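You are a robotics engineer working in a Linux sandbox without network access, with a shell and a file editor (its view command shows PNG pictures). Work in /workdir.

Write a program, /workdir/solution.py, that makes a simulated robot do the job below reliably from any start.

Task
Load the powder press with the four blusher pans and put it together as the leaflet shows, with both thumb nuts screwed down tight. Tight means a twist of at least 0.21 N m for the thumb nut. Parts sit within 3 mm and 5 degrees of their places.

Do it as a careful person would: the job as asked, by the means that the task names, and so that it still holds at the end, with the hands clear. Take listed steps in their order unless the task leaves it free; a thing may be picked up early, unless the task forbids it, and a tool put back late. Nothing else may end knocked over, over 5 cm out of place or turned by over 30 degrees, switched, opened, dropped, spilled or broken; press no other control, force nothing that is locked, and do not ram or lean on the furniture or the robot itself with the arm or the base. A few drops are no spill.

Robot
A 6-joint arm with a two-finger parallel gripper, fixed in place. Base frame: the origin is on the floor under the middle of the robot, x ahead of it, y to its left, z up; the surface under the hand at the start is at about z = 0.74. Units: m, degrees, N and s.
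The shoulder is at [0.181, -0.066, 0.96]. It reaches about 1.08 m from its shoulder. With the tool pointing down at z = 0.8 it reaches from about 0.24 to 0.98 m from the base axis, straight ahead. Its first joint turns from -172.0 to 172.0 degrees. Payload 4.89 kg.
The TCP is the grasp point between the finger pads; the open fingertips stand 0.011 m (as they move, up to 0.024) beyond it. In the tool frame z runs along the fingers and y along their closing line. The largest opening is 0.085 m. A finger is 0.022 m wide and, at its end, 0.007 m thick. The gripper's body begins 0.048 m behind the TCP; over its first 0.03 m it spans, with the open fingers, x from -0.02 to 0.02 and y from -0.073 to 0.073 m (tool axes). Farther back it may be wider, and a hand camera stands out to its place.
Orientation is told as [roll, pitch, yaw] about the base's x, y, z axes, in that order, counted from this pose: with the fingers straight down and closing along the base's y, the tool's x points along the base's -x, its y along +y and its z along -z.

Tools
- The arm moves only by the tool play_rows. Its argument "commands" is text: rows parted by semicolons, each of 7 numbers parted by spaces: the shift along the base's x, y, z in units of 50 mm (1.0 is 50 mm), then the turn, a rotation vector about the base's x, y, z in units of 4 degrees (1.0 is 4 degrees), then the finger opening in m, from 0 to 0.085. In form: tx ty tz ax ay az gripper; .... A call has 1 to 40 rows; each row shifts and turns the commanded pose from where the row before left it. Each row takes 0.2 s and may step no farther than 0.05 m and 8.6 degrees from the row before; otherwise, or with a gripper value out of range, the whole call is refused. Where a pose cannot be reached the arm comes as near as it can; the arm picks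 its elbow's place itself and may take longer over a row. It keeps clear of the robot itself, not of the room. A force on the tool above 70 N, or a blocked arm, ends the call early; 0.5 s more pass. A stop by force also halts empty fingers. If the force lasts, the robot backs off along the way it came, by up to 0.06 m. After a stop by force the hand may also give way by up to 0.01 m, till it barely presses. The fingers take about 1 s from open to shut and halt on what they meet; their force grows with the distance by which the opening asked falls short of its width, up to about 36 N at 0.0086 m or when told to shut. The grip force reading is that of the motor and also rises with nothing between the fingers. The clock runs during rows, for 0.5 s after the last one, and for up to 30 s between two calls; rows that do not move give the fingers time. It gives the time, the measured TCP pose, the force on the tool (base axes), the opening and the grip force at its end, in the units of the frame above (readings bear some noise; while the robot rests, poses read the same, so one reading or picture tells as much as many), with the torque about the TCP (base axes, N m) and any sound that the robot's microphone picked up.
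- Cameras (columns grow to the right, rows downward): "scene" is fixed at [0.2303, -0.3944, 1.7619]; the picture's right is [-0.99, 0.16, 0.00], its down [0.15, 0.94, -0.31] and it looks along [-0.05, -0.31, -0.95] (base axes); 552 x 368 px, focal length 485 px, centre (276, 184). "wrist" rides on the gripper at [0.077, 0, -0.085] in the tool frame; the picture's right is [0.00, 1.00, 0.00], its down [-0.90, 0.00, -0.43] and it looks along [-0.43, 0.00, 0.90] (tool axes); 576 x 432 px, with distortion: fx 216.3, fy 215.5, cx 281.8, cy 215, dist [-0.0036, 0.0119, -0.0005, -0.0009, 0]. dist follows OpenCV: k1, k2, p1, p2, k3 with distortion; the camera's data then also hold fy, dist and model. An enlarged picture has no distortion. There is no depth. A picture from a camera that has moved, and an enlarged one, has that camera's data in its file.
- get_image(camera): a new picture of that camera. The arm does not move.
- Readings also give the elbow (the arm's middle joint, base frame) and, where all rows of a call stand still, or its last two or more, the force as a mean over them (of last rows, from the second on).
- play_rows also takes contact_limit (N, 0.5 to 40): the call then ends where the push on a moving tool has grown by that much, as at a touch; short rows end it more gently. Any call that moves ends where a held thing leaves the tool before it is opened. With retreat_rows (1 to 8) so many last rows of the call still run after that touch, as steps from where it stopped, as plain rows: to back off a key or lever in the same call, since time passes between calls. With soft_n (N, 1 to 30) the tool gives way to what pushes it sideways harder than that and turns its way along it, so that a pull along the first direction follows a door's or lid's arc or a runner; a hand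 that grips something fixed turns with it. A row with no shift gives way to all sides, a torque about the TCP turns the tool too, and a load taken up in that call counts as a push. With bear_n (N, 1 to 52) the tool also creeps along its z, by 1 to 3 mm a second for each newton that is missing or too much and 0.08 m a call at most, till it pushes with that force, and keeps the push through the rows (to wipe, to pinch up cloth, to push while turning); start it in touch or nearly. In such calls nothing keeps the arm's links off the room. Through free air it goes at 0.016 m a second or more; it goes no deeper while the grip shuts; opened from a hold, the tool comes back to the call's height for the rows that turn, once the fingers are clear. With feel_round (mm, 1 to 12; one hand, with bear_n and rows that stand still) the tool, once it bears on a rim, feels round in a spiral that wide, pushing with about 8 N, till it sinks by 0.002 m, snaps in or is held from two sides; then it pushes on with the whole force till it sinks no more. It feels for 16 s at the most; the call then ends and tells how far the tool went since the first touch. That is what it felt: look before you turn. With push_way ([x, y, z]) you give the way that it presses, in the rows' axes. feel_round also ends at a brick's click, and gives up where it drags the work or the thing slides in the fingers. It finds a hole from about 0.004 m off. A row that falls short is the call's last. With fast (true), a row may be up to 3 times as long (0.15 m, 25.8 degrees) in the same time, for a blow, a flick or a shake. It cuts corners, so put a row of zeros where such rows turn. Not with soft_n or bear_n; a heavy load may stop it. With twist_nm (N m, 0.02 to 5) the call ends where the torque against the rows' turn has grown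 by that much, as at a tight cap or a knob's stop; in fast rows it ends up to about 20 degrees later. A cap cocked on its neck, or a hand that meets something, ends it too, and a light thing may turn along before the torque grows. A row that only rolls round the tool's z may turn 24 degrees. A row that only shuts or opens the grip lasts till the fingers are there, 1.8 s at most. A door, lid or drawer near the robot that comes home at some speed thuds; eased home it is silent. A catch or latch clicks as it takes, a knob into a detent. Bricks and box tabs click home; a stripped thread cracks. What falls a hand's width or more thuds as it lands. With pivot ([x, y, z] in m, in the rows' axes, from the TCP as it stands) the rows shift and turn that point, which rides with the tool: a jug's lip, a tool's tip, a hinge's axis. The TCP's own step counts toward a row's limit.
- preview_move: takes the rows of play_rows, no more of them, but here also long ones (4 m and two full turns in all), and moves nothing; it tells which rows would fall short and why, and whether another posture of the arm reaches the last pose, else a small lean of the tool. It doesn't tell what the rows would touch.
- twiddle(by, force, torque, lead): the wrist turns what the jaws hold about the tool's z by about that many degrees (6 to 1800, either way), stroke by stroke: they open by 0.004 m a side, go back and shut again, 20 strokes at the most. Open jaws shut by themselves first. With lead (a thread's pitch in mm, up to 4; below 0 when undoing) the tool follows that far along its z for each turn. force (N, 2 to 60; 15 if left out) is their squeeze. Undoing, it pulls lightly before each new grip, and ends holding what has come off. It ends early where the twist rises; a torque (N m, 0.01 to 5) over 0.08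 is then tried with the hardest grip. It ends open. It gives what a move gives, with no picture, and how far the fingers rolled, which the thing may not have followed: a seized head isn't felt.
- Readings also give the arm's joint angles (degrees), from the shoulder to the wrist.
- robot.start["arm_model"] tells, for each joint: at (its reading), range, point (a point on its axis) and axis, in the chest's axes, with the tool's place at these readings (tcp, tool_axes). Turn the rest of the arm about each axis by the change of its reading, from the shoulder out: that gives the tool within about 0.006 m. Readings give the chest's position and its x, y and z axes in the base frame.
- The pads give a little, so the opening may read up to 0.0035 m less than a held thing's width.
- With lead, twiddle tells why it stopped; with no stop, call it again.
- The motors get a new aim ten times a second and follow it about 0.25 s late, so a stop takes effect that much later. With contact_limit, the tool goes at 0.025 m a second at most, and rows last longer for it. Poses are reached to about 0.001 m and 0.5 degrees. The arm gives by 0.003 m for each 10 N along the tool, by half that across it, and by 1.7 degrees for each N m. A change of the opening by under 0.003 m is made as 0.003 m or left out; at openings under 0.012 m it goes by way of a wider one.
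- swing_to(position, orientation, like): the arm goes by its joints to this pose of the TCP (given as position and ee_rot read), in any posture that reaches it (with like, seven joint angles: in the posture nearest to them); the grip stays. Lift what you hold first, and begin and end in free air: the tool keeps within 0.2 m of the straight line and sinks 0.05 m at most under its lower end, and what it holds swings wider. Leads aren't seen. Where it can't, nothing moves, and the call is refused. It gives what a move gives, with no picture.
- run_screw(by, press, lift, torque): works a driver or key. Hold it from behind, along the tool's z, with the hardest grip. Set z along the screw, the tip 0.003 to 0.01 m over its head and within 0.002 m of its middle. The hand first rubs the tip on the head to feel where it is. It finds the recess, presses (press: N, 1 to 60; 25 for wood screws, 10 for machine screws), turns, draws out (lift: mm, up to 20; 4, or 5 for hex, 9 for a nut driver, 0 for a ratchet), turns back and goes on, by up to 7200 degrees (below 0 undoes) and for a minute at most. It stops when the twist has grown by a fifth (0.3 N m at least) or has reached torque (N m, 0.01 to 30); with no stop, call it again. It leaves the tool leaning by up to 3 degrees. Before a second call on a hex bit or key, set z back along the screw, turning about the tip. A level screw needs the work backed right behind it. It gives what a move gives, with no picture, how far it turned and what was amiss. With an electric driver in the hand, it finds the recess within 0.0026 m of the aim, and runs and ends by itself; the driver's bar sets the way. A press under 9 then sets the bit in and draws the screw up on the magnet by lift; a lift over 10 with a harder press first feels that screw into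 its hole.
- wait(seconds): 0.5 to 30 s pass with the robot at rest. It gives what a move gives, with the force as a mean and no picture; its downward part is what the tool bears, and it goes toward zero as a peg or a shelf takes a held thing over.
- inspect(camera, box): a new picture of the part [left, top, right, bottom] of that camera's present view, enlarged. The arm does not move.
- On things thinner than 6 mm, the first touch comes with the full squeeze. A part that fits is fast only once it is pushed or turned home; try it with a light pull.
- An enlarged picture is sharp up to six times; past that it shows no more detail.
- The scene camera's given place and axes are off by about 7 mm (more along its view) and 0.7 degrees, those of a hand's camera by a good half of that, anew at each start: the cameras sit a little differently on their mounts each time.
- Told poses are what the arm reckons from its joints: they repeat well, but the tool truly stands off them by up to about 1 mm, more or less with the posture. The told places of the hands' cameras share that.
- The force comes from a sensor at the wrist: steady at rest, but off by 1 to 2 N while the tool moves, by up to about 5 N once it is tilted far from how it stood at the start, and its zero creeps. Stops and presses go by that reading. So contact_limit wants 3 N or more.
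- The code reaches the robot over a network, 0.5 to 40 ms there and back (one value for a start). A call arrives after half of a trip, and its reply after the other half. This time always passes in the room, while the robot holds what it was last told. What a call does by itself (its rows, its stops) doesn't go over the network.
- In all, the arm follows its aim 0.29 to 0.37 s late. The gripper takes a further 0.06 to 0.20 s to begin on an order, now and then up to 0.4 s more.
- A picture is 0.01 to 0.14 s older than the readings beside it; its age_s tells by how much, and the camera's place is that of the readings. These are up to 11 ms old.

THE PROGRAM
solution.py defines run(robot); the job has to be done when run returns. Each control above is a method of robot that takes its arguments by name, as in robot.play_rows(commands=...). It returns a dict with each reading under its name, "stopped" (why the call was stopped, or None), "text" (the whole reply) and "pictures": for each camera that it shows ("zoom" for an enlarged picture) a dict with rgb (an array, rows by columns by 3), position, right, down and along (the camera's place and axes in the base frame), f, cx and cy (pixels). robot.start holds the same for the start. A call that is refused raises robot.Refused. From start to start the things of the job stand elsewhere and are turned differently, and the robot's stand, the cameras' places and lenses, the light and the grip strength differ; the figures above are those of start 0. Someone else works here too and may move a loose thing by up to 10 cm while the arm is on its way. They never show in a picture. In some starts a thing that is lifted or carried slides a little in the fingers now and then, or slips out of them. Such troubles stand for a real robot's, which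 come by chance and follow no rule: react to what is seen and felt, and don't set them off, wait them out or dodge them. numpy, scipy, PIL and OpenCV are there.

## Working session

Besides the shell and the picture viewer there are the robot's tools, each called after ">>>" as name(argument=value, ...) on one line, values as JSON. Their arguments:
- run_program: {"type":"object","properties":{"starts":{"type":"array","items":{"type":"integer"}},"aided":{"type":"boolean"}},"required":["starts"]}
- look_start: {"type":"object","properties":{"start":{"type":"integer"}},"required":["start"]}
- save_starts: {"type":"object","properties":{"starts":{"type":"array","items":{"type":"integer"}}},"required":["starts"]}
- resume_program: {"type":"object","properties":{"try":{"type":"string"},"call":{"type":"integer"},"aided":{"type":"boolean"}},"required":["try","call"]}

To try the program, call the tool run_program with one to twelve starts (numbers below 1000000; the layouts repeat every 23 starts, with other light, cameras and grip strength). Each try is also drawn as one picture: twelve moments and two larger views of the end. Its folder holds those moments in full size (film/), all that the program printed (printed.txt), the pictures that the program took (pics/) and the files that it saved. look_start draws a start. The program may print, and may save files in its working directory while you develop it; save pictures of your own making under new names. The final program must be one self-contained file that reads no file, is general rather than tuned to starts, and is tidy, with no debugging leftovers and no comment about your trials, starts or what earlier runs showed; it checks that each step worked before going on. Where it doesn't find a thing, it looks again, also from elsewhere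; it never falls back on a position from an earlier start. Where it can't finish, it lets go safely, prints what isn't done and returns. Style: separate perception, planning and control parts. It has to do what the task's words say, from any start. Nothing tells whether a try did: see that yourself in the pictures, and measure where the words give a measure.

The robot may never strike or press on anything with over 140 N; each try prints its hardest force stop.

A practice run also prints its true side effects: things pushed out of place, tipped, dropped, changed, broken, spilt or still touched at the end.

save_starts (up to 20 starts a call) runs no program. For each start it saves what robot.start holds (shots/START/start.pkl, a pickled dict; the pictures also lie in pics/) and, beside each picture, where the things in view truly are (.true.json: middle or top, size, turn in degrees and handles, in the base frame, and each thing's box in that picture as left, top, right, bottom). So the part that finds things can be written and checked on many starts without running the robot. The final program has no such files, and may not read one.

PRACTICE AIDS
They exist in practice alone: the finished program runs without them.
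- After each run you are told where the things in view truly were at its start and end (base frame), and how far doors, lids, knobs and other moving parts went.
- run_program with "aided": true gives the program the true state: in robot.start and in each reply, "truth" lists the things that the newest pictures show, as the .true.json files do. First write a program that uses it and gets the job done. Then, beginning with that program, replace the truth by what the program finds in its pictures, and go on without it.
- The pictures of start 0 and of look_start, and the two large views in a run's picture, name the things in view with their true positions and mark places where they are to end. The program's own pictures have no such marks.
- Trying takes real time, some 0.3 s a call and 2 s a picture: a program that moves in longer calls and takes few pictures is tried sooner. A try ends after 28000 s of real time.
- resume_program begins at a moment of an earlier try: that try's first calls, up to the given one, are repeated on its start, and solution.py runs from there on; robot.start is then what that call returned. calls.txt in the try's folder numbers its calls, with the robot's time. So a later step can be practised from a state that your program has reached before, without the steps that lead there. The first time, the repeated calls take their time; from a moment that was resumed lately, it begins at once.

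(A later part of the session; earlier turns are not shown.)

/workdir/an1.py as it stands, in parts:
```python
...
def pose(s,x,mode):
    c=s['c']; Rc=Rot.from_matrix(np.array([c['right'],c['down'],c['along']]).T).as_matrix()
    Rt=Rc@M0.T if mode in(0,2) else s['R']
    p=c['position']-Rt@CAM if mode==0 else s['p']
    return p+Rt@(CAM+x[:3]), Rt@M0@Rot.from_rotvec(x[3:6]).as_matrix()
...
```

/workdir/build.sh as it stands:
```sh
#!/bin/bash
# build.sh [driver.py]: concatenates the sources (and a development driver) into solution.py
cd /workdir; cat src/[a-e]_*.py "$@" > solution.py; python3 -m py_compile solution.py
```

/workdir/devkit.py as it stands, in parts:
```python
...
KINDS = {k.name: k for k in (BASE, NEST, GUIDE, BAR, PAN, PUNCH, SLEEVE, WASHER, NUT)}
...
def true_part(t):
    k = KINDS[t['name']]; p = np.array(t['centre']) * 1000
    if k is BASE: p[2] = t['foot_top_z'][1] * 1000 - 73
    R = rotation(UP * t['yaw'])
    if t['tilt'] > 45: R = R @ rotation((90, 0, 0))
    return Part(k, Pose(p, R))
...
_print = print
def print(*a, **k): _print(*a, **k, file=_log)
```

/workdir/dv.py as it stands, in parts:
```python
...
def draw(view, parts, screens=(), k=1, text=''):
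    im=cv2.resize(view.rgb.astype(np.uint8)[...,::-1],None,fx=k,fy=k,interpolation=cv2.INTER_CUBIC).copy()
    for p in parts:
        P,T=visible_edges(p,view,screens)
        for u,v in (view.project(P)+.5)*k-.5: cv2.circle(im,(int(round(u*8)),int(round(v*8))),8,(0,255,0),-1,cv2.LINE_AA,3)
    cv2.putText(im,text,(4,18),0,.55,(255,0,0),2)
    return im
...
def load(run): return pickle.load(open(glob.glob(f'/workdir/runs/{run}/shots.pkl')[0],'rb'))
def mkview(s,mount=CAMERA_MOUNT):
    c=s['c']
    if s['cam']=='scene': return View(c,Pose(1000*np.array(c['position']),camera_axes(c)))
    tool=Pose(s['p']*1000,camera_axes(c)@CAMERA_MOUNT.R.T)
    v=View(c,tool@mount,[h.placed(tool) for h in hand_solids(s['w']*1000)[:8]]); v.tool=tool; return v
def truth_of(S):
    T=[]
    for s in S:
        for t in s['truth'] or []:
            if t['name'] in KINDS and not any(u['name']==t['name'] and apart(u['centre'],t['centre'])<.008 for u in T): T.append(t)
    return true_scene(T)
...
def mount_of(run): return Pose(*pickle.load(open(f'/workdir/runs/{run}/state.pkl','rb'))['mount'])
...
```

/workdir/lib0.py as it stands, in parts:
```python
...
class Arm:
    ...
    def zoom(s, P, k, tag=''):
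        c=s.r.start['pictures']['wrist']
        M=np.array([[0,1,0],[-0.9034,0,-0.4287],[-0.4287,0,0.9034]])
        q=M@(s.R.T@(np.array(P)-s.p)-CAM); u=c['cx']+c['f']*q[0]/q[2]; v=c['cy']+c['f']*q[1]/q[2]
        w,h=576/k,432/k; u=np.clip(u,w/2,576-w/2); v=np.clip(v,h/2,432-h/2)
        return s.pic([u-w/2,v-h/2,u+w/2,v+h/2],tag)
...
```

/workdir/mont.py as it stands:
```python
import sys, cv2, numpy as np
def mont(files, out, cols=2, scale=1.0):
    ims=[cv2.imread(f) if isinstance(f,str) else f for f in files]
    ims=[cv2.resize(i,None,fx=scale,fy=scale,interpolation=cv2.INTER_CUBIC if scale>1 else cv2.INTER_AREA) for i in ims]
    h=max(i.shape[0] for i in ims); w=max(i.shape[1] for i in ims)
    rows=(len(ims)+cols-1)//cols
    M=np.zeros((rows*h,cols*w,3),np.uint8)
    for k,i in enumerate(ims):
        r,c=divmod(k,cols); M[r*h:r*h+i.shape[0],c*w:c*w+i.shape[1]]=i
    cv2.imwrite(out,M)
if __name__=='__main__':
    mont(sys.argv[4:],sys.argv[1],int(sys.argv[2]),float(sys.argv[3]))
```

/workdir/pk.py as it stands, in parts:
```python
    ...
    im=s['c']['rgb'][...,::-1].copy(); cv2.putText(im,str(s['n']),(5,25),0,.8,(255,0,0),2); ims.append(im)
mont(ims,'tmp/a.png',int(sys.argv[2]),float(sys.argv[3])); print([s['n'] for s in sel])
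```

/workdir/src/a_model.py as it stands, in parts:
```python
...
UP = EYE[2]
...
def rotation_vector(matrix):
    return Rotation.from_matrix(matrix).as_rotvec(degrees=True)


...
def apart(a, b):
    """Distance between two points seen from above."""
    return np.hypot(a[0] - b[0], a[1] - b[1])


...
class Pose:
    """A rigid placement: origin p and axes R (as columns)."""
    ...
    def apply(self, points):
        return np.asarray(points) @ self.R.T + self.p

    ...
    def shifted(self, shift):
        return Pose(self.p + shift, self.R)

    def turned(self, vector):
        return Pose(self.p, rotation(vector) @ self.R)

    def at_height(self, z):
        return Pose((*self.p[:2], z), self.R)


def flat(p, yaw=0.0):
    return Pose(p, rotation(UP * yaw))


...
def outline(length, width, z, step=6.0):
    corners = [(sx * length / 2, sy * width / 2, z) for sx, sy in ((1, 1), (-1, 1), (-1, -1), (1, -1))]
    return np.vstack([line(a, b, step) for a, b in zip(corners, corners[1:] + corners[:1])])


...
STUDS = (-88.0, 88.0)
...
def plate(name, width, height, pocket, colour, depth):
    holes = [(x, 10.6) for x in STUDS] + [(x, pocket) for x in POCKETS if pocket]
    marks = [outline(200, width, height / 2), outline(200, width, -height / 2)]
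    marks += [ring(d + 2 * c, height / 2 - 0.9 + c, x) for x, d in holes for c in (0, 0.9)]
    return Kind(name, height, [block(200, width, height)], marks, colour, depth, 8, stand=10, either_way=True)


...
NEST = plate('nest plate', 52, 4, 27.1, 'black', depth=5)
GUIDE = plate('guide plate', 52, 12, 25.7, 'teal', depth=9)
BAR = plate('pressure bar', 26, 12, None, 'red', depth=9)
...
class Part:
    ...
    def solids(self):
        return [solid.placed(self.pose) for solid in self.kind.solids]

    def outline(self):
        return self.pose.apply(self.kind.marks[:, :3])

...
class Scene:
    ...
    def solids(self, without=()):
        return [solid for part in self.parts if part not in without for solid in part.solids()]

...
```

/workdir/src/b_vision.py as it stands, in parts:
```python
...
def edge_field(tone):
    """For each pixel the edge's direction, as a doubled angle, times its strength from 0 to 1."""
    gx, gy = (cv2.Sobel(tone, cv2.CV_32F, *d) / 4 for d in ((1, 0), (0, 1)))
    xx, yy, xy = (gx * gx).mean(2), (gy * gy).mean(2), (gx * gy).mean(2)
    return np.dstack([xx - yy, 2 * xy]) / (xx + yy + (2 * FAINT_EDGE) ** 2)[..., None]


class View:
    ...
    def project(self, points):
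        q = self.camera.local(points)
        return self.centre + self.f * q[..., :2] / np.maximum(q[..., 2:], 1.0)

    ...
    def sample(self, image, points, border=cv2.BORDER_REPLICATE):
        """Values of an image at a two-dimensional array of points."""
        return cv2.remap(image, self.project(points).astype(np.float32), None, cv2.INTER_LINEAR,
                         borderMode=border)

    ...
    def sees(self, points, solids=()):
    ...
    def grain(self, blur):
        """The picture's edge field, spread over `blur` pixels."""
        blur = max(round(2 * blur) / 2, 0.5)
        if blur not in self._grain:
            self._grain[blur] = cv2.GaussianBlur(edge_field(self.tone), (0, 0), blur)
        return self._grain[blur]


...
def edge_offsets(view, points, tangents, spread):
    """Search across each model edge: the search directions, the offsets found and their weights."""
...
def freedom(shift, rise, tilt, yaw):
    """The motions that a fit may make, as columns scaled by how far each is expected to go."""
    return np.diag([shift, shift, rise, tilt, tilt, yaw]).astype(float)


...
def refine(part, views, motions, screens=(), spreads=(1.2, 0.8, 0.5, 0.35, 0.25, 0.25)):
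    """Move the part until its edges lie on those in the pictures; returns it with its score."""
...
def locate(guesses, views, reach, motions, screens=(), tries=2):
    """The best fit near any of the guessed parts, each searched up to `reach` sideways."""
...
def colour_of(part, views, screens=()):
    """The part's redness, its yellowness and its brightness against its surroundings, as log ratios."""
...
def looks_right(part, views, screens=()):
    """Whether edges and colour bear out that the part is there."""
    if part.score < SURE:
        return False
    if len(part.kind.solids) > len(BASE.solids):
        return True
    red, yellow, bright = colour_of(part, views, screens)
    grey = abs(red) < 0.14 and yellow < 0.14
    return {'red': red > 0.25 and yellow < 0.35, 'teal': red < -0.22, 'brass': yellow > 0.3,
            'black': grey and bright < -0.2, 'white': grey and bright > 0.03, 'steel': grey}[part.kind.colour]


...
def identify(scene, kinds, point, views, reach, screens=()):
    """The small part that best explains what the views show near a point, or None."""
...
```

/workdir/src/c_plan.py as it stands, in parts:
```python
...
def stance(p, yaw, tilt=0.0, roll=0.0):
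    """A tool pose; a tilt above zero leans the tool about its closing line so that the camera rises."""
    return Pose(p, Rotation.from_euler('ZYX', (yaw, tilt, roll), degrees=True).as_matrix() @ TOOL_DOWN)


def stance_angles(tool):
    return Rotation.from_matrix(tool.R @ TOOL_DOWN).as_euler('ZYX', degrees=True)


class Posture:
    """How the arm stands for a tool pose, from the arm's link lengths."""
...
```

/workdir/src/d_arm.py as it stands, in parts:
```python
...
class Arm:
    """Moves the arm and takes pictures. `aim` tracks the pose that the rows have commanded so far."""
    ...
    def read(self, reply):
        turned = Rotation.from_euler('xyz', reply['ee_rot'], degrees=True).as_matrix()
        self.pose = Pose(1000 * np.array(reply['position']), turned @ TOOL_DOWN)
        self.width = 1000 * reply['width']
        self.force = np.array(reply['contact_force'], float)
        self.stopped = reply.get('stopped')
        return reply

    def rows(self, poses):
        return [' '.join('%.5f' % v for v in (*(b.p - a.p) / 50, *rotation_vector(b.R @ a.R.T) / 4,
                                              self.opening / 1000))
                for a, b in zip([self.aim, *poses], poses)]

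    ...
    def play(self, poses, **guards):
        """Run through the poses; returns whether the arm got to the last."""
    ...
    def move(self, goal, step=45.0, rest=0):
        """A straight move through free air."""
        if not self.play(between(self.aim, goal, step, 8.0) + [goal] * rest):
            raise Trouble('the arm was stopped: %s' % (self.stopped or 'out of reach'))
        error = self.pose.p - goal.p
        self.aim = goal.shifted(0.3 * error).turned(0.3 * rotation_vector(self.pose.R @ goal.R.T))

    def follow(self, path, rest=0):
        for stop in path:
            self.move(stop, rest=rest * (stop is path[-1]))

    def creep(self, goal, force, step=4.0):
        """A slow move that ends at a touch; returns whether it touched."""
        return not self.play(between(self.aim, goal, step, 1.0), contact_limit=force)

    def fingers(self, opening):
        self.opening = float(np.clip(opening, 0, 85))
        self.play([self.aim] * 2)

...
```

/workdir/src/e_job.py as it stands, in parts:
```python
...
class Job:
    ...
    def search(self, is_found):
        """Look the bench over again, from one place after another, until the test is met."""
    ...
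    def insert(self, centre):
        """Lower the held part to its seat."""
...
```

```bash
cd /workdir; grep -h "in hand" runs/01[23]_*/log.txt | python3 -c "
import sys,re,numpy as np
for l in sys.stdin:
    a=re.findall(r'array\(\[(.*?)\]\)',l)
    if a:
        p,r=[np.array(x.replace(',',' ').split(),float) for x in a]
        if np.linalg.norm(p)>2.3 or np.linalg.norm(r)>2.5: print(l.strip()[:150])
" | head -40; grep -n -E "press \[" runs/01[23]_*/log.txt | grep -v seat | awk -F'] ' '{split($2,a," "); if (a[1]>1||a[1]<-1) print}' | cut -c1-120 | head -20; cat runs/013_start56/calls.txt | awk '{print $4}' | sort | uniq -c; grep -E "set down|blocked" runs/013_start56/log.txt; head -22 runs/013_start56/log.txt | cut -c1-200
```

```text
428/ 427 in hand (array([-0.1 , -0.01, -0.18]), array([-0.01, -2.52, -0.  ]), 0.76) 18.0
253/ 243 in hand (array([-0.12, -0.03,  0.05]), array([-0.07,  5.4 , -0.01]), 0.63) 52.1
259/ 247 in hand (array([-0.21,  0.06, -0.14]), array([0.04, 5.5 , 0.03]), 0.6) 52.1
265/ 251 in hand (array([ 0.58, -0.16,  0.93]), array([0.03, 6.82, 0.03]), 0.51) 52.1
271/ 255 in hand (array([0.36, 0.07, 0.53]), array([ 0.01,  6.63, -0.03]), 0.52) 52.1
278/ 259 in hand (array([0.6 , 0.01, 0.55]), array([-0.04,  6.87, -0.02]), 0.48) 52.1
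116/ 101 in hand (array([0.11, 0.04, 2.58]), array([ 0.  , -0.07, -0.01]), 0.69) 52.0
267/ 256 in hand (array([-0.06, -0.02,  0.02]), array([-0.03,  5.13,  0.24]), 0.67) 52.0
552/ 761 in hand (array([0.07, 0.04, 3.77]), array([ 0.01,  0.16, -0.09]), 0.75) 26.0
1615/11487 in hand (array([-0.06, -0.13,  2.31]), array([-0.03,  0.85,  0.01]), 0.76) 25.9
312/ 295 in hand (array([0.24, 0.03, 5.55]), array([-0.02, -0.13,  0.06]), 0.64) 52.0
954/6470 in hand (array([-0.81,  0.1 ,  2.42]), array([ 0.08,  1.28, -0.  ]), 0.72) 17.7
199/ 190 in hand (array([-2.37, -0.52,  3.25]), array([-0.06, -1.64, -0.  ]), 0.59) 26.0
226/ 222 in hand (array([-2.14, -0.53,  3.12]), array([ 0.  , -0.94,  0.  ]), 0.52) 26.0
runs/012_start0/log.txt:109: 415/1041 press [ 0.19 -1.55 -0.34] -1.27 0.52
runs/012_start34/log.txt:117: 439/ 466 press [ 0.14 -0.78  0.15] -1.49 0.57
runs/012_start34/log.txt:134: 498/ 524 press [-0.77  0.58 -0.19] 1.43 0.61
runs/012_start7/log.txt:111: 386/ 408 press [-0.38 -0.95  0.59] 1.08 0.62
runs/013_start50/log.txt:124: 494/ 701 press [ 0.25 -1.07 -0.07] -1.81 0.59
runs/013_start50/log.txt:133: 525/ 734 press [-0.36  1.56 -0.16] 1.56 0.64
runs/013_start51/log.txt:130:1557/11307 press [ 0.22 -1.19 -0.42] -1.42 0.51
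      1 get_image
    176 inspect
    365 play_rows
   6103 preview_move
      6 twiddle
  92/  76 set down press base [ 218.21 -541.37  758.64] [-179.47    0.77   -0.16] True [-0.11  0.07  0.06]
 818/6323 set down punch [  68.67 -577.14  776.83] [-149.52   29.89    0.02] True [-0.97  0.54  0.77]
 908/6423 set down stop sleeve [ 275.19 -655.77  775.15] [149.97 -39.61   0.05] True [ 0.11 -0.33 -0.05]
   0/   1 board [ 242.09 -729.21  742.7 ] 0.6858439909588396
  38/  50 mount [ 1.13 -0.1   3.47] plate [   5.04 -806.94  764.43]
  38/  50 board [ 228.6  -736.25  743.93] 0.1690632100501687 leaflet [   0.69 -218.    130.  ]
  38/  50 survey [(' base', [-3.0, 70.0, 15.0], 0.35), ('plate', [226.0, -72.0, 15.0], 0.62), ('plate', [-224.0, -70.0, 21.0], 0.66), ('e bar', [1.0, -106.0, 20.0], 0.66), ('r pan', [300.0, 4.0, 19.0]
  71/  53 refind press base (array([ 225.1 , -664.54,  757.17]), array([0.  , 0.01, 1.  ]), 0.64)
  74/  58 refind press base (array([ 224.81, -664.77,  756.8 ]), array([0.  , 0.01, 1.  ]), 0.68)
  75/  62 refind press base (array([ 224.86, -665.68,  755.81]), array([-0.  ,  0.01,  1.  ]), 0.64)
  75/  62 grip press base [ 224.88 -665.59  767.31] [-92.27  -0.44  -0.04] rest False
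  81/  66 closed [ 0.22  0.19 -0.51] 72.0
  82/  69 in hand (array([-0.3 , -0.05, -0.08]), array([ 0.06, -0.65, -0.06]), 0.73) 72.0
  89/  74 in hand (array([0.17, 0.  , 0.3 ]), array([-0.09,  0.01,  0.05]), 0.68) 72.0
  92/  76 set down press base [ 218.21 -541.37  758.64] [-179.47    0.77   -0.16] True [-0.11  0.07  0.06]
  99/  81 refind press base (array([ 218.07, -541.3 ,  747.55]), array([ 0., -0.,  1.]), 0.67)
 103/  86 refind nest plate (array([ 455.15, -807.12,  760.09]), array([ 0., -0.,  1.]), 0.74)
 104/  90 refind nest plate (array([ 455.09, -807.18,  760.27]), array([0., 0., 1.]), 0.74)
 104/  90 grip nest plate [ 455.09 -807.18  778.07] [0.01 0.   0.  ] rest False
 111/  94 closed [-0.29  0.08  0.33] 51.9
 112/  97 in hand (array([0.01, 0.16, 0.07]), array([ 0.06,  0.2 , -0.07]), 0.65) 51.9
 115/ 101 in hand (array([-0.04, -0.06,  0.1 ]), array([ 0.08,  0.01, -0.  ]), 0.65) 51.9
 121/ 103 insert nest plate touched True miss [ 0.33 -0.29  0.94] early 0.6 [ 0.   0.2 -0.6]
 125/ 109 seat nest plate [ 0.1  -0.2  -0.29] 0.1 0.69 press [ 0.28 -0.45 -0.57] 0.64
 133/ 114 refind blusher pan (array([ 374.03, -731.76,  763.35]), array([0., 0., 1.]), 0.9)
```

```bash
cd /workdir; cat > drv3.py <<'E'

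def run(robot):
    a = Arm(robot); rng = np.random.default_rng(1)
    def err(g): return np.r_[a.pose.p - g.p, rotation_vector(a.pose.R @ g.R.T)]
    g0 = stance((230, -700, 900), 180); a.follow([a.aim.at_height(1000), g0.at_height(1000), g0])
    for k in range(6):
        g = g0.shifted((*rng.uniform(-60, 60, 2), 0))
        a.move(g.shifted((*rng.uniform(-30, 30, 2), 20)).turned(UP * rng.uniform(-20, 20))); a.move(g, rest=1); print('hover', err(g))
        for i in range(1, 6):
            t = g.shifted(-UP * 5 * i)
            if k < 2: a.creep(t, 5)
            elif k < 4: a.move(t)
            else:
                a.aim = a.aim.shifted(err(g.shifted(-UP * 5 * (i - 1)))[:3] * (1, 1, 0) * 0.7); a.creep(t, 5)
            print('  ', k, err(t))
    g = g0
    a.move(g)
    for i in range(8):
        print('again', err(g)); a.aim = a.pose; a.play([g])
    for i in range(4):
        a.play([a.aim]); print('still', err(g))
E
./build.sh devkit.py drv3.py
```

```text
(no output)
```

>>> run_program(starts=[5], aided=true)

```text
start 5: the program ran to its end; ended at 66 s after 58 calls; force stops 0; side effects: none; picture: runs/016_start5/film.png
truly, at the start (base frame, m): press base middle [0.112, -0.63, 0.788], turned -106.0 degrees; nest plate middle [0.355, -0.807, 0.761], turned 180.0 degrees; guide plate middle [-0.095, -0.807, 0.765], turned 180.0 degrees; pressure bar middle [0.13, -0.842, 0.765], turned 180.0 degrees; blusher pan middle [0.43, -0.732, 0.764], turned 180.0 degrees; punch middle [-0.205, -0.634, 0.764], turned -9.0 degrees; blusher pan middle [0.378, -0.732, 0.764], turned 180.0 degrees; punch middle [-0.282, -0.667, 0.755], turned -89.0 degrees; blusher pan middle [0.326, -0.732, 0.764], turned 180.0 degrees; punch middle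 [-0.067, -0.698, 0.764], turned -83.0 degrees; blusher pan middle [0.274, -0.732, 0.764], turned 180.0 degrees; punch middle [-0.074, -0.748, 0.764], turned -10.0 degrees; stop sleeve middle [0.238, -0.619, 0.759], turned 114.0 degrees; thick washer middle [0.338, -0.657, 0.763], turned 180.0 degrees; stop sleeve middle [-0.103, -0.611, 0.759], turned 180.0 degrees; thick washer middle [-0.078, -0.657, 0.763], turned 180.0 degrees
truly, at the end (base frame, m): press base middle [0.112, -0.63, 0.788], turned -106.0 degrees; nest plate middle [0.355, -0.807, 0.761], turned 180.0 degrees; guide plate middle [-0.095, -0.807, 0.765], turned 180.0 degrees; pressure bar middle [0.13, -0.842, 0.765], turned 180.0 degrees; blusher pan middle [0.43, -0.732, 0.764], turned 180.0 degrees; punch middle [-0.205, -0.634, 0.764], turned -9.0 degrees; blusher pan middle [0.378, -0.732, 0.764], turned 180.0 degrees; punch middle [-0.282, -0.667, 0.755], turned -89.0 degrees; blusher pan middle [0.326, -0.732, 0.764], turned 180.0 degrees; punch middle [-0.067, -0.698, 0.764], turned -83.0 degrees; blusher pan middle [0.274, -0.732, 0.764], turned 180.0 degrees; punch middle [-0.074, -0.748, 0.764], turned -10.0 degrees; stop sleeve middle [0.238, -0.619, 0.759], turned 114.0 degrees; thick washer middle [0.338, -0.657, 0.763], turned 180.0 degrees; stop sleeve middle [-0.103, -0.611, 0.759], turned 180.0 degrees; thick washer middle [-0.078, -0.657, 0.763], turned 180.0 degrees
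```

```bash
cd /workdir; cat runs/016_start5/log.txt
```

```text
hover [ 1.28 -0.06 -0.5   0.1  -0.   -0.3 ]
   0 [ 0.48 -0.16 -0.1   0.1  -0.1  -0.3 ]
   0 [ 0.58 -0.06  0.3   0.1  -0.1  -0.3 ]
   0 [ 0.58 -0.06 -0.1   0.1  -0.1  -0.3 ]
   0 [ 0.38 -0.06  0.3  -0.   -0.1  -0.3 ]
   0 [ 0.38 -0.26  0.7  -0.   -0.1  -0.3 ]
hover [ 0.2   0.18  0.2   0.1  -0.1  -0.3 ]
   1 [ 0.   -0.22  0.2   0.1  -0.1  -0.3 ]
   1 [ 0.2  -0.12  0.4   0.1  -0.1  -0.3 ]
   1 [ 0.1  -0.32 -0.3   0.1  -0.1  -0.3 ]
   1 [ 0.1  -0.12  0.1   0.1  -0.1  -0.3 ]
   1 [ 0.1   0.18  0.4   0.1  -0.1  -0.3 ]
hover [ 0.28 -0.18  0.2   0.   -0.1   0.1 ]
   2 [ 0.28 -0.18  0.5   0.   -0.1   0.  ]
   2 [ 0.08 -0.08  0.1   0.   -0.1   0.  ]
   2 [-0.02  0.02 -0.1   0.   -0.1   0.  ]
   2 [ 0.18 -0.18 -0.4   0.   -0.1   0.  ]
   2 [-0.82  0.12  0.    0.   -0.1   0.  ]
hover [ 0.08  0.01  0.2   0.1   0.3  -0.1 ]
   3 [-0.12 -0.49 -0.1   0.1   0.3  -0.1 ]
   3 [-0.22 -0.19 -0.3   0.1   0.3  -0.1 ]
   3 [-0.02  0.01 -0.5  -0.   -0.2  -0.1 ]
   3 [-0.02 -0.29 -0.1  -0.   -0.2  -0.1 ]
   3 [ 0.08 -0.09 -0.2   0.1  -0.2  -0.1 ]
hover [ 0.36  0.35  0.4   0.   -0.2   0.1 ]
   4 [ 0.06 -0.55 -0.4   0.   -0.2   0.1 ]
   4 [ 0.16  0.65 -0.2   0.   -0.2   0.1 ]
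   4 [-0.64 -0.05 -0.1   0.   -0.2   0.1 ]
   4 [-0.44 -0.05  0.5   0.   -0.2   0.1 ]
   4 [-0.04 -0.35 -0.2  -0.1  -0.2   0.1 ]
hover [ 0.03 -0.75 -0.1  -0.1   0.1  -0.1 ]
   5 [ 0.03  0.65 -0.2  -0.1   0.1  -0.1 ]
   5 [-0.27 -0.35  0.   -0.1   0.1  -0.1 ]
   5 [-0.27  0.25  0.1  -0.1   0.1  -0.1 ]
   5 [ 0.53  0.25  0.   -0.1   0.1  -0.1 ]
   5 [ 0.33 -0.05  0.   -0.1   0.1  -0.1 ]
again [ 0.2  0.3 -0.2 -0.1  0.1 -0.1]
again [-0.1  0.1  0.3 -0.1  0.2 -0.1]
again [-0.3 -0.8 -0.4  0.2 -0.3  0.2]
again [-0.2  0.4  0.3  0.1 -0.2  0.2]
again [ 0.9  0.4  0.  -0.3  0.4 -0.3]
again [-0.4 -0.5  0.3  0.1 -0.2  0.2]
again [-0.3  0.5 -0.8  0.1 -0.2  0.2]
again [ 0.6 -0.5  0.1  0.2  0.3 -0.3]
still [-0.7 -0.5  0.1 -0.1 -0.   0.1]
still [-0.7 -0.5  0.2 -0.1  0.   0. ]
still [-0.7 -0.5  0.2 -0.1  0.   0. ]
still [-0.7 -0.5  0.2 -0.1  0.   0. ]
```

```bash
cd /workdir; cat > drv3.py <<'E'

def run(robot):
    a = Arm(robot)
    def pose(j1, r, z): return flat((60, 0, 0), j1) @ stance((r, 133.3, z), 0)
    def pv(path):
        try: return robot.preview_move(commands=';'.join(a.rows(path)))['text']
        except robot.Refused as e: return 'REFUSED ' + str(e)
    # tightened nut first: grip it and turn on in small steps
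    p = a.pose; _print('at', p.p, stance_angles(p), a.width, robot.start['text'][:700])
    a.move(stance(p.p - UP * 3, stance_angles(p)[0])); a.fingers(0); _print('grip', a.width)
    for k in range(7):
        a.play([a.aim.turned(UP * -0.5)] * 1 + [a.aim.turned(UP * -0.5)] * 2); r = robot.wait(seconds=0.5); a.read(r)
        _print(k, r['ee_rot'][2], r['torque'][2])
        if abs(r['torque'][2]) > 0.45: break
    a.fingers(50); a.move(a.aim.shifted(UP * 120))
    j0 = Posture(a.aim).swing; a.move(pose(j0, 720, 1000)); a.move(pose(-80, 720, 1000))
    for j1 in range(-117, -150, -3):
        lead = [pose(-90, 800, 950), pose(-100, 890, 800)] + [pose(j, 890, 800) for j in np.linspace(-100, j1, 6)[1:]]
        t = pv(lead + [pose(j1, r, 800) for r in np.arange(880, 560, -10)])
        print(800, j1, len(lead), t[:260])
E
./build.sh devkit.py drv3.py; grep twiddle runs/013_start50/calls.txt | tail -1
```

```text
904 1024.2 s twiddle
```

>>> resume_program(try="013_start50", call=904)

```text
start 50: the program ran to its end; ended at 1051 s after 31 calls; force stops 0; side effects: none; picture: runs/017_start50/film.png
truly, at the start (base frame, m): press base middle [0.19, -0.646, 0.788], turned -101.0 degrees; nest plate middle [0.405, -0.807, 0.761], turned 180.0 degrees; guide plate middle [-0.045, -0.807, 0.765], turned 180.0 degrees; pressure bar middle [0.18, -0.842, 0.765], turned 180.0 degrees; blusher pan middle [0.48, -0.732, 0.764], turned -180.0 degrees; punch middle [-0.067, -0.54, 0.755], turned -81.0 degrees; blusher pan middle [0.428, -0.732, 0.764], turned 180.0 degrees; punch middle [-0.135, -0.569, 0.752], turned -179.0 degrees; blusher pan middle [0.376, -0.732, 0.764], turned 180.0 degrees; punch middle [0.087, -0.731, 0.764], turned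 20.0 degrees; blusher pan middle [0.324, -0.732, 0.764], turned 180.0 degrees; punch middle [0.085, -0.679, 0.764], turned -36.0 degrees; stop sleeve middle [0.409, -0.541, 0.75], turned 114.0 degrees; thick washer middle [0.388, -0.657, 0.763], turned 180.0 degrees; stop sleeve middle [-0.139, -0.717, 0.759], turned -46.0 degrees; thick washer middle [-0.028, -0.657, 0.763], turned 180.0 degrees
truly, at the end (base frame, m): press base middle [0.17, -0.541, 0.78], turned 180.0 degrees; nest plate middle [0.17, -0.542, 0.758], turned 180.0 degrees; guide plate middle [0.17, -0.542, 0.766], turned 180.0 degrees; pressure bar middle [0.169, -0.542, 0.798], turned 180.0 degrees; punch middle [0.188, -0.542, 0.776], turned -82.0 degrees; punch middle [0.223, -0.542, 0.776], turned -123.0 degrees; punch middle [0.152, -0.542, 0.776], turned 20.0 degrees; punch middle [0.116, -0.542, 0.776], turned -36.0 degrees; thumb nut middle [0.258, -0.542, 0.817], turned -52.0 degrees; press kit board middle [0.18, -0.737, 0.752], turned -180.0 degrees; press leaflet middle [0.18, -0.979, 0.873], turned -180.0 degrees
at [ 257.6 -542.1  842.1] [-153.6    0.     0.2] 48.0 t: 1024.2
position: [0.2576, -0.5421, 0.8421]
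ee_rot: [0.2, 0.0, -153.6]
contact_force: [0.6, 0.6, -0.6]
mean force: [0.41, 0.7, -0.56]
torque: [-0.06, 0.08, 0.02]
width: 0.048
grip_force: 0.1
joint angles: [-83.4, 23.8, 0.0, 108.7, 132.7, 89.9, 70.2]
elbow: [0.087, -0.1699, 1.3489]
chest position: [0.0002, -0.0001, 0.9601]
chest axes: [[1.0, 0.0, 0.0], [0.0, 1.0, 0.0], [0.0, 0.0, 1.0]]
fingers rolled: 367.0
strokes: 4
stopped: the twist at the wrist rose to the torque asked for
grip 31.2
0 -153.8 0.25
1 -154.1 0.15
2 -154.7 0.25
3 -155.0 0.34
4 -155.6 0.26
5 -156.2 0.26
6 -156.7 0.24
```

```bash
cd /workdir; python3 - <<'E'
import re,numpy as np
def j2(r,z):
    x,h=r-99.7,z+242-960; d=np.hypot(x,h)
    return 90-np.degrees(np.arctan2(h,x)+np.arccos((425**2+d*d-392.2**2)/(2*425*d)))
rs=np.arange(880,560,-10)
for l in open('runs/017_start50/log.txt'):
    z,j,n,t=l.split(' ',3); n=int(n)
    m=re.search(r'short: row ([\d, ]+)',t)
    if not m: print(l[:60].strip()); continue
    r=int(m[1].replace(',',' ').split()[0]); print(j, 'lead' if r<=n else (rs[r-n-1], round(j2(rs[r-n-1],800),1)))
E
cat > drv3.py <<'E'

def run(robot):
    a = Arm(robot); p = a.pose
    def probe(sign, n):
        a.fingers(0); out = []
        for k in range(n):
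            a.play([a.aim.turned(UP * sign * 1.0)] * 2); r = robot.wait(seconds=0.5); a.read(r)
            out.append((r['ee_rot'][2], r['torque'][2]))
            if 'sound' in r['text']: _print(r['text'][-200:])
        _print('probe', sign, out); a.fingers(48)
    a.move(stance(p.p - UP * 5, stance_angles(p)[0]))
    for tq in (0.3, 0.4):
        r = robot.twiddle(by=60, force=15, torque=tq, lead=1.25); a.read(r); a.aim, a.opening = a.pose, a.width
        _print(tq, a.pose.p, r['text'].split('chest axes')[1].split('\n', 1)[1])
        _print([(t['yaw'], t['centre']) for t in robot.get_image(camera='wrist').get('truth', []) if t['name'] == 'thumb nut'])
    probe(-1, 5); probe(1, 14)
E
./build.sh devkit.py drv3.py
```

```text
-117 (np.int64(680), np.float64(40.0))
-120 (np.int64(710), np.float64(43.2))
-123 (np.int64(730), np.float64(45.5))
-126 (np.int64(750), np.float64(47.8))
-129 (np.int64(760), np.float64(49.0))
-132 (np.int64(760), np.float64(49.0))
-135 (np.int64(760), np.float64(49.0))
-138 (np.int64(760), np.float64(49.0))
-141 (np.int64(760), np.float64(49.0))
-144 (np.int64(750), np.float64(47.8))
-147 (np.int64(740), np.float64(46.6))
```

>>> resume_program(try="013_start50", call=904, aided=true)

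```text
start 50: the program ran to its end; ended at 1100 s after 47 calls; force stops 0; side effects: none; picture: runs/018_start50/film.png
truly, at the start (base frame, m): press base middle [0.19, -0.646, 0.788], turned -101.0 degrees; nest plate middle [0.405, -0.807, 0.761], turned 180.0 degrees; guide plate middle [-0.045, -0.807, 0.765], turned 180.0 degrees; pressure bar middle [0.18, -0.842, 0.765], turned 180.0 degrees; blusher pan middle [0.48, -0.732, 0.764], turned -180.0 degrees; punch middle [-0.067, -0.54, 0.755], turned -81.0 degrees; blusher pan middle [0.428, -0.732, 0.764], turned 180.0 degrees; punch middle [-0.135, -0.569, 0.752], turned -179.0 degrees; blusher pan middle [0.376, -0.732, 0.764], turned 180.0 degrees; punch middle [0.087, -0.731, 0.764], turned 20.0 degrees; blusher pan middle [0.324, -0.732, 0.764], turned 180.0 degrees; punch middle [0.085, -0.679, 0.764], turned -36.0 degrees; stop sleeve middle [0.409, -0.541, 0.75], turned 114.0 degrees; thick washer middle [0.388, -0.657, 0.763], turned 180.0 degrees; stop sleeve middle [-0.139, -0.717, 0.759], turned -46.0 degrees; thick washer middle [-0.028, -0.657, 0.763], turned 180.0 degrees
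truly, at the end (base frame, m): press base middle [0.17, -0.541, 0.78], turned -180.0 degrees; nest plate middle [0.17, -0.541, 0.758], turned -180.0 degrees; guide plate middle [0.17, -0.541, 0.766], turned -180.0 degrees; pressure bar middle [0.169, -0.541, 0.798], turned -180.0 degrees; punch middle [0.224, -0.541, 0.776], turned -123.0 degrees; stop sleeve middle [0.257, -0.541, 0.782], turned -45.0 degrees; thumb nut middle [0.082, -0.541, 0.817], turned 48.0 degrees; thumb nut middle [0.258, -0.541, 0.817], turned -46.0 degrees; press kit board middle [0.18, -0.737, 0.752], turned -180.0 degrees; press leaflet middle [0.18, -0.979, 0.873], turned -180.0 degrees
0.3 [ 257.8 -541.7  836.9] fingers rolled: 0.0
strokes: 2
stopped: the twist at the wrist rose to the torque asked for
[(-51.0, [0.258, -0.542, 0.817])]
0.4 [ 257.6 -541.   837. ] fingers rolled: 0.0
strokes: 2
stopped: the twist at the wrist rose to the torque asked for
[(-54.0, [0.258, -0.541, 0.817])]
probe -1 [(-158.9, 0.25), (-159.6, 0.28), (-160.7, 0.33), (-161.6, 0.29), (-162.6, 0.34)]
probe 1 [(-162.5, 0.04), (-161.8, -0.17), (-160.8, -0.28), (-159.6, -0.23), (-158.8, -0.22), (-157.6, -0.1), (-157.0, -0.22), (-155.8, -0.1), (-154.5, -0.25), (-153.8, -0.22), (-152.6, -0.07), (-151.7, -0.11), (-150.8, -0.27), (-149.5, -0.2)]
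```

```bash
cd /workdir; cat > drv3.py <<'E'

def run(robot):
    a = Arm(robot); p = a.pose
    a.move(stance(p.p - UP * 7, stance_angles(p)[0]))
    for tq in (0.4, 0.5, 0.65, 0.8):
        r = robot.twiddle(by=90, force=15, torque=tq, lead=1.25); a.read(r); a.aim, a.opening = a.pose, a.width
        _print(tq, a.pose.p, r['text'].split('chest axes')[1].split('\n', 1)[1].replace('\n', '; '))
        _print([(t['name'], t['yaw']) for t in robot.get_image(camera='wrist').get('truth', []) if t['name'] in ('thumb nut', 'press base')])
E
./build.sh devkit.py drv3.py
```

```text
(no output)
```

>>> resume_program(try="013_start50", call=904, aided=true)

```text
start 50: the program ran to its end; ended at 1101 s after 9 calls; force stops 0; side effects: none; picture: runs/019_start50/film.png
truly, at the start (base frame, m): press base middle [0.19, -0.646, 0.788], turned -101.0 degrees; nest plate middle [0.405, -0.807, 0.761], turned 180.0 degrees; guide plate middle [-0.045, -0.807, 0.765], turned 180.0 degrees; pressure bar middle [0.18, -0.842, 0.765], turned 180.0 degrees; blusher pan middle [0.48, -0.732, 0.764], turned -180.0 degrees; punch middle [-0.067, -0.54, 0.755], turned -81.0 degrees; blusher pan middle [0.428, -0.732, 0.764], turned 180.0 degrees; punch middle [-0.135, -0.569, 0.752], turned -179.0 degrees; blusher pan middle [0.376, -0.732, 0.764], turned 180.0 degrees; punch middle [0.087, -0.731, 0.764], turned 20.0 degrees; blusher pan middle [0.324, -0.732, 0.764], turned 180.0 degrees; punch middle [0.085, -0.679, 0.764], turned -36.0 degrees; stop sleeve middle [0.409, -0.541, 0.75], turned 114.0 degrees; thick washer middle [0.388, -0.657, 0.763], turned 180.0 degrees; stop sleeve middle [-0.139, -0.717, 0.759], turned -46.0 degrees; thick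 washer middle [-0.028, -0.657, 0.763], turned 180.0 degrees
truly, at the end (base frame, m): press base middle [0.17, -0.54, 0.78], turned -180.0 degrees; nest plate middle [0.17, -0.541, 0.758], turned -180.0 degrees; guide plate middle [0.17, -0.541, 0.766], turned -180.0 degrees; pressure bar middle [0.17, -0.54, 0.798], turned -180.0 degrees; punch middle [0.224, -0.54, 0.776], turned -122.0 degrees; stop sleeve middle [0.257, -0.54, 0.782], turned -45.0 degrees; thick washer middle [0.082, -0.541, 0.806], turned 170.0 degrees; thumb nut middle [0.082, -0.541, 0.817], turned 49.0 degrees; thumb nut middle [0.258, -0.54, 0.817], turned -75.0 degrees; press kit board middle [0.18, -0.737, 0.752], turned -180.0 degrees; press leaflet middle [0.18, -0.979, 0.873], turned -180.0 degrees
0.4 [ 257.3 -541.3  835. ] fingers rolled: 0.0; strokes: 2; stopped: the twist at the wrist rose to the torque asked for
[('press base', -180.0), ('thumb nut', -54.0)]
0.5 [ 257.6 -540.6  835.2] fingers rolled: 4.0; strokes: 2; stopped: the twist at the wrist rose to the torque asked for
[('press base', -180.0), ('thumb nut', -66.0)]
0.65 [ 257.5 -540.1  835.3] fingers rolled: 0.0; strokes: 2; stopped: the twist at the wrist rose to the torque asked for
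[('press base', -180.0), ('thumb nut', -71.0)]
0.8 [ 258.1 -540.   835.5] fingers rolled: 90.0; strokes: 4
[('press base', -180.0), ('thumb nut', 49.0), ('thumb nut', -75.0)]
```

```bash
cd /workdir; ls tmp | head -40; ls runs/00[1-4]*/pics | head -30; cat > t10.py <<'E'
from dv import *
ims=[]
for r in ('013_start48','013_start50','013_start55','012_start34'):
    S=load(r); m=mount_of(r); T=[t for s in S[:14] for t in s['truth'] or [] if t['name']=='pressure bar'][0]; p=true_part(T)
    L=[l for l in open(f'runs/{r}/log.txt') if 'refind pressure bar' in l][:2]; ns=[int(l.split('/')[1].split()[0]) for l in L]
    vs=[mkview(s,m) for s in S if s['n'] in ns]
    print(r,p.pose.p,T.get('size'))
    M=BAR.marks; n=len(outline(200,26,6))
    for v in vs:
        f=refine(p,[v],freedom(1,0,0,1)); P=f.pose.apply(M[:,:3]); Tn=M[:,3:]@f.pose.R.T; seen=v.sees(P,f.solids())
        N,o,w,_=edge_offsets(v,P,Tn,0.6); out=np.cross(Tn,UP); o=o/np.where(abs((N*out).sum(1))>.3,(N*out).sum(1),np.nan)
        top=np.arange(len(M))<n; res={}
        for name,sel in (('long',abs(M[:,3])>.9),('short',abs(M[:,4])>.9)):
            for t,s2 in (('top',top),('bot',~top&(np.arange(len(M))<2*n))):
                k=sel&s2&seen&(w>.3); res[name+t]=(round(float(np.nanmean(o[k])),2) if k.any() else None,int(k.sum()))
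        print('  ',f.pose.p-p.pose.p,res)
    ims.append(draw(vs[1],[p],k=1))
mont(ims[:2],'tmp/a.png',2,1)
E
python3 t10.py
```

```text
a.png
b.png
ls.py
mounts.pkl
runs/002_start0/pics:
000_scene.json
000_scene.png
000_wrist.json
000_wrist.png
001_zoom.json
001_zoom.png
002_zoom.json
002_zoom.png
003_zoom.json
003_zoom.png
004_zoom.json
004_zoom.png
005_zoom.json
005_zoom.png
006_zoom.json
006_zoom.png
007_zoom.json
007_zoom.png

runs/003_start0/pics:
000_scene.json
000_scene.png
000_wrist.json
000_wrist.png
002_wrist.json
002_wrist.png
004_wrist.json
004_wrist.png
007_wrist.json
013_start48 [ 230. -892.  765.] [0.2, 0.026, 0.012]
   [0.09 0.59 0.  ] {'longtop': (-0.28, 60), 'longbot': (-0.17, 31), 'shorttop': (None, 0), 'shortbot': (None, 0)}
   [0.26 0.17 0.  ] {'longtop': (0.03, 66), 'longbot': (None, 0), 'shorttop': (-0.05, 4), 'shortbot': (None, 0)}
013_start50 [ 180. -842.  765.] [0.2, 0.026, 0.012]
   [-0.17 -0.2   0.  ] {'longtop': (0.05, 54), 'longbot': (None, 0), 'shorttop': (0.02, 4), 'shortbot': (None, 0)}
   [-0.16 -0.08  0.  ] {'longtop': (0.08, 66), 'longbot': (None, 0), 'shorttop': (-0.16, 8), 'shortbot': (None, 0)}
013_start55 [ 330. -842.  765.] [0.2, 0.026, 0.012]
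   [ 0.51 -0.08  0.  ] {'longtop': (0.03, 56), 'longbot': (None, 0), 'shorttop': (0.06, 4), 'shortbot': (None, 0)}
   [-0.16  0.07  0.  ] {'longtop': (0.02, 66), 'longbot': (None, 0), 'shorttop': (-0.41, 8), 'shortbot': (None, 0)}
012_start34 [ 230. -842.  765.] [0.2, 0.026, 0.012]
   [0.11 0.03 0.  ] {'longtop': (0.11, 52), 'longbot': (None, 0), 'shorttop': (0.11, 4), 'shortbot': (None, 0)}
   [0.08 0.   0.  ] {'longtop': (0.1, 66), 'longbot': (None, 0), 'shorttop': (-0.21, 8), 'shortbot': (None, 0)}
```

View /workdir/tmp/a.png

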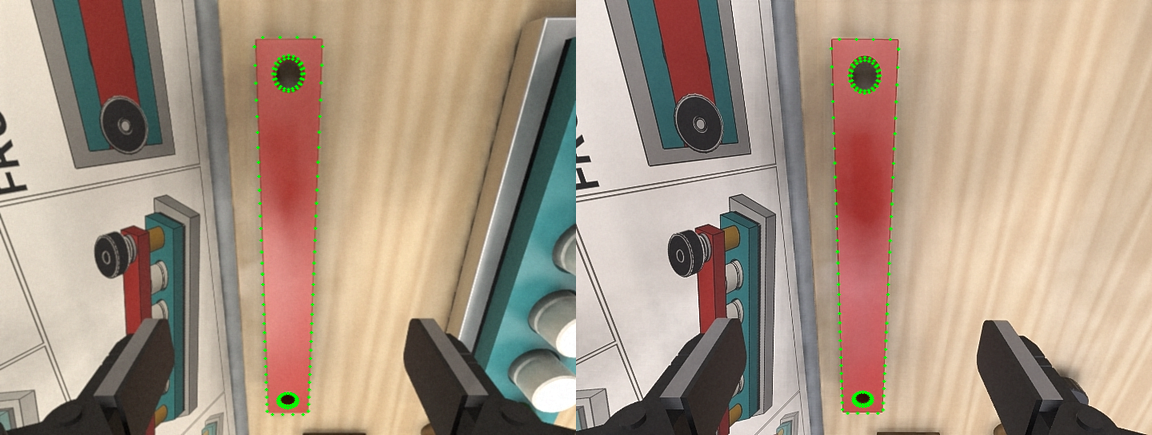

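```bash
cd /workdir; cat > t10.py <<'E'
from dv import *
out=[]
for name,K in (('pressure bar',BAR),('guide plate',GUIDE),('nest plate',NEST)):
  row=[]
  for r in ('013_start48','013_start50','013_start55'):
    S=load(r); m=mount_of(r); T=[t for s in S[:14] for t in s['truth'] or [] if t['name']==name][0]; p=true_part(T)
    L=[l for l in open(f'runs/{r}/log.txt') if 'refind '+name in l][:2]; ns=[int(l.split('/')[1].split()[0]) for l in L]
    v=[mkview(s,m) for s in S if s['n'] in ns][1]
    f=refine(p,[v],freedom(1,0,0,1))
    x=max(STUDS,key=lambda x:-np.linalg.norm(f.pose.apply((x,0,0))-v.camera.p))
    g=np.arange(-8,8,.05); P=f.pose.apply(np.dstack([*np.meshgrid(x+g,g),np.full((len(g),)*2,K.height/2)]))
    im=v.sample(v.rgb,P).astype(np.uint8)[...,::-1].copy()
    for d in (10.6,12.4): cv2.ellipse(im,(160,160),(int(d*10),)*2,0,0,45,(0,255,0),1); cv2.ellipse(im,(160,160),(int(d*10),)*2,0,180,225,(0,255,0),1)
    out.append(im)
mont(out,'tmp/a.png',3,0.8)
E
python3 t10.py; python3 - <<'E'
import sys; sys.path.insert(0,'/workdir')
from mont import mont
import glob
print(glob.glob('/workdir/runs/00[2-5]*/pics/*zoom.png')[:30])
E
```

```text
['/workdir/runs/002_start0/pics/004_zoom.png', '/workdir/runs/002_start0/pics/005_zoom.png', '/workdir/runs/002_start0/pics/007_zoom.png', '/workdir/runs/002_start0/pics/001_zoom.png', '/workdir/runs/002_start0/pics/006_zoom.png', '/workdir/runs/002_start0/pics/003_zoom.png', '/workdir/runs/002_start0/pics/002_zoom.png', '/workdir/runs/003_start0/pics/011_zoom.png', '/workdir/runs/003_start0/pics/008_zoom.png', '/workdir/runs/003_start0/pics/012_zoom.png', '/workdir/runs/003_start0/pics/029_zoom.png', '/workdir/runs/003_start0/pics/016_zoom.png', '/workdir/runs/003_start0/pics/032_zoom.png', '/workdir/runs/003_start0/pics/025_zoom.png',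 '/workdir/runs/003_start0/pics/019_zoom.png', '/workdir/runs/004_start0/pics/022_zoom.png', '/workdir/runs/004_start0/pics/040_zoom.png', '/workdir/runs/004_start0/pics/035_zoom.png', '/workdir/runs/004_start0/pics/027_zoom.png', '/workdir/runs/004_start0/pics/030_zoom.png', '/workdir/runs/004_start0/pics/039_zoom.png', '/workdir/runs/004_start0/pics/026_zoom.png', '/workdir/runs/004_start0/pics/031_zoom.png']
```

View /workdir/tmp/a.png

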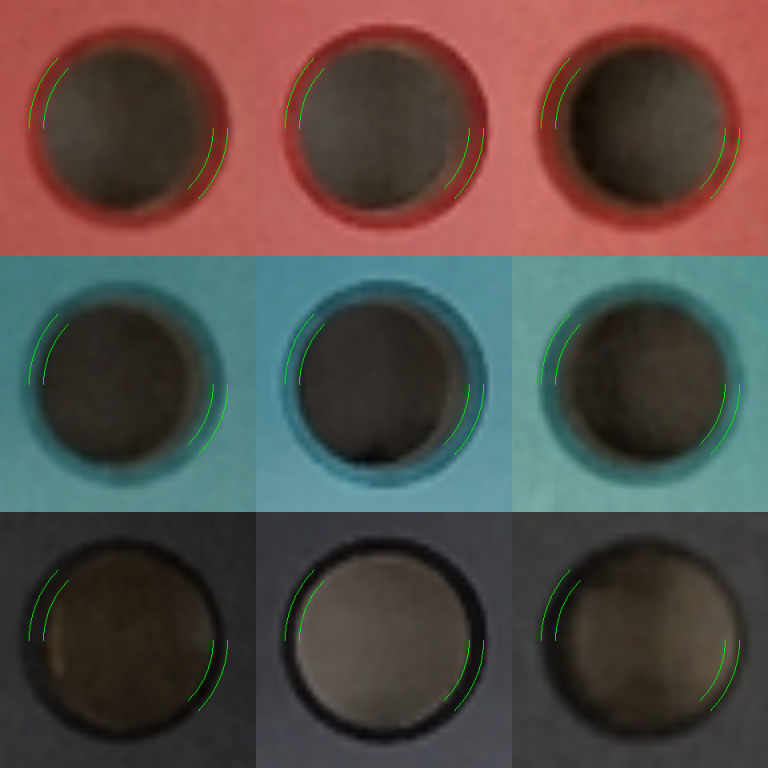

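```bash
cd /workdir; python3 - <<'E'
import re
def sub(f,a,b,n=1):
    s=open(f).read(); assert s.count(a)>=1,(f,a); open(f,'w').write(s.replace(a,b) if n==0 else s.replace(a,b,n))
A,B='src/a_model.py','src/b_vision.py'
sub(A,"holes = [(x, 10.6) for x in STUDS]","holes = [(x, 11.0) for x in STUDS]")
sub(B,'''        """The picture's edge field, spread over `blur` pixels."""
        blur = max(round(2 * blur) / 2, 0.5)
        if blur not in self._grain:
            self._grain[blur] = cv2.GaussianBlur(edge_field(self.tone), (0, 0), blur)
        return self._grain[blur]''','''        """The picture's edge field, thinned to lines that are then spread over `blur` pixels."""
        blur = max(round(2 * blur) / 2, 1.0)
        if blur not in self._grain:
            slopes = (np.int16(1000 * cv2.Sobel(self.tone, cv2.CV_32F, *d)) for d in ((1, 0), (0, 1)))
            crests = cv2.Canny(*slopes, 1, 1, L2gradient=True) > 0
            field = 2.5 * blur * cv2.GaussianBlur(edge_field(self.tone) * crests[..., None], (0, 0), blur)
            self._grain[blur] = field / np.maximum(np.linalg.norm(field, axis=2, keepdims=True), 1)
        return self._grain[blur]''')
sub(B,"'black': grey and bright < -0.2, 'white': grey and bright > 0.03","'black': grey and bright < -0.2, 'white': grey and bright > -0.1")
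E
cat > t11.py <<'E'
# close looks: identify from a displaced guess, against the truth at the start
from dv import *
import re,collections
R=collections.defaultdict(list); rng=np.random.default_rng(0); t0=time.time()
for r in sorted(glob.glob('runs/013_*'))+['runs/012_start34','runs/012_start7']:
    r=r[5:]; S=load(r); m=mount_of(r); sc=truth_of(S[:14]); byn={s['n']:s for s in S}
    for l in open(f'runs/{r}/log.txt'):
        q=re.match(r'\s*\d+/\s*(\d+) refind (.*?) (\(|None)',l)
        if not q or q[2] in('press base','thumb nut'): continue
        s=byn[int(q[1])]; K=KINDS[q[2]]; v=mkview(s,m)
        ps=[p for p in sc.parts if p.kind is K]; p=min(ps,key=lambda p:np.linalg.norm(v.project(p.pose.p)-v.size/2))
        if np.linalg.norm(v.project(p.pose.p)-v.size/2)>130 or not any(t['name']==q[2] and apart(np.array(t['centre'])*1000,p.pose.p)<2 for t in s['truth']): continue
        g=p.pose.p+(*rng.uniform(-8,8,2),0)
        f=identify(sc,[K],g,[v],20) if K.round else locate([Part(K,Pose(g,p.pose.R).turned(UP*y)) for y in (0,-3,3)],[v],20,freedom(3,2,1.5,2))
        if f is None or np.linalg.norm(f.pose.p-p.pose.p)>4 or f.lying!=p.lying: print('BAD',r,q[1],q[2],p.lying,f and (f.pose.p-p.pose.p,f.score),colour_of(p,[v]))
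        else: R[q[2],bool(p.lying)].append([*(f.pose.p-p.pose.p),f.score,*colour_of(f,[v])])
for k,a in R.items(): a=np.array(a); print(k,len(a),'mean',a.mean(0)[2:4],'sd',a.std(0)[:3],'min',a.min(0)[3:],'max',a.max(0)[4:])
print(time.time()-t0)
E
python3 t11.py
```

```text
BAD 013_start56 6409 stop sleeve True None [ 0.19  0.68 -0.51]
BAD 013_start57 528 stop sleeve True None [ 0.27  0.8  -0.49]
('nest plate', False) 24 mean [-0.38  0.75] sd [0.41 0.29 0.51] min [ 0.67 -0.05 -0.07 -0.95] max [ 0.05  0.04 -0.47]
('blusher pan', False) 96 mean [-0.89  0.82] sd [0.38 0.33 0.4 ] min [ 0.68  0.41  0.15 -0.37] max [ 0.63  0.24 -0.18]
('guide plate', False) 24 mean [-0.18  0.66] sd [0.34 0.42 0.51] min [ 0.58 -0.46 -0.06 -0.09] max [-0.35  0.02  0.  ]
('punch', False) 80 mean [0.17 0.74] sd [0.26 0.39 0.34] min [ 0.58 -0.04 -0.01 -0.02] max [0.06 0.08 0.41]
('punch', True) 6 mean [0.78 0.74] sd [0.43 0.2  0.36] min [ 0.64  0.01 -0.01  0.18] max [0.05 0.07 0.25]
('stop sleeve', False) 28 mean [-0.4   0.76] sd [0.4  0.4  0.52] min [ 0.63  0.13  0.51 -0.54] max [0.31 0.9  0.16]
('pressure bar', False) 16 mean [0.46 0.71] sd [0.55 0.21 0.68] min [ 0.62  0.48 -0.02 -0.41] max [ 0.72  0.09 -0.07]
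('thick washer', False) 32 mean [-0.98  0.81] sd [0.37 0.29 0.25] min [ 0.65 -0.05 -0.05 -0.03] max [0.04 0.05 0.37]
('stop sleeve', True) 15 mean [-2.25  0.69] sd [0.71 0.82 0.4 ] min [ 0.63  0.2   0.66 -0.65] max [ 0.28  0.8  -0.46]
28.652302980422974
```

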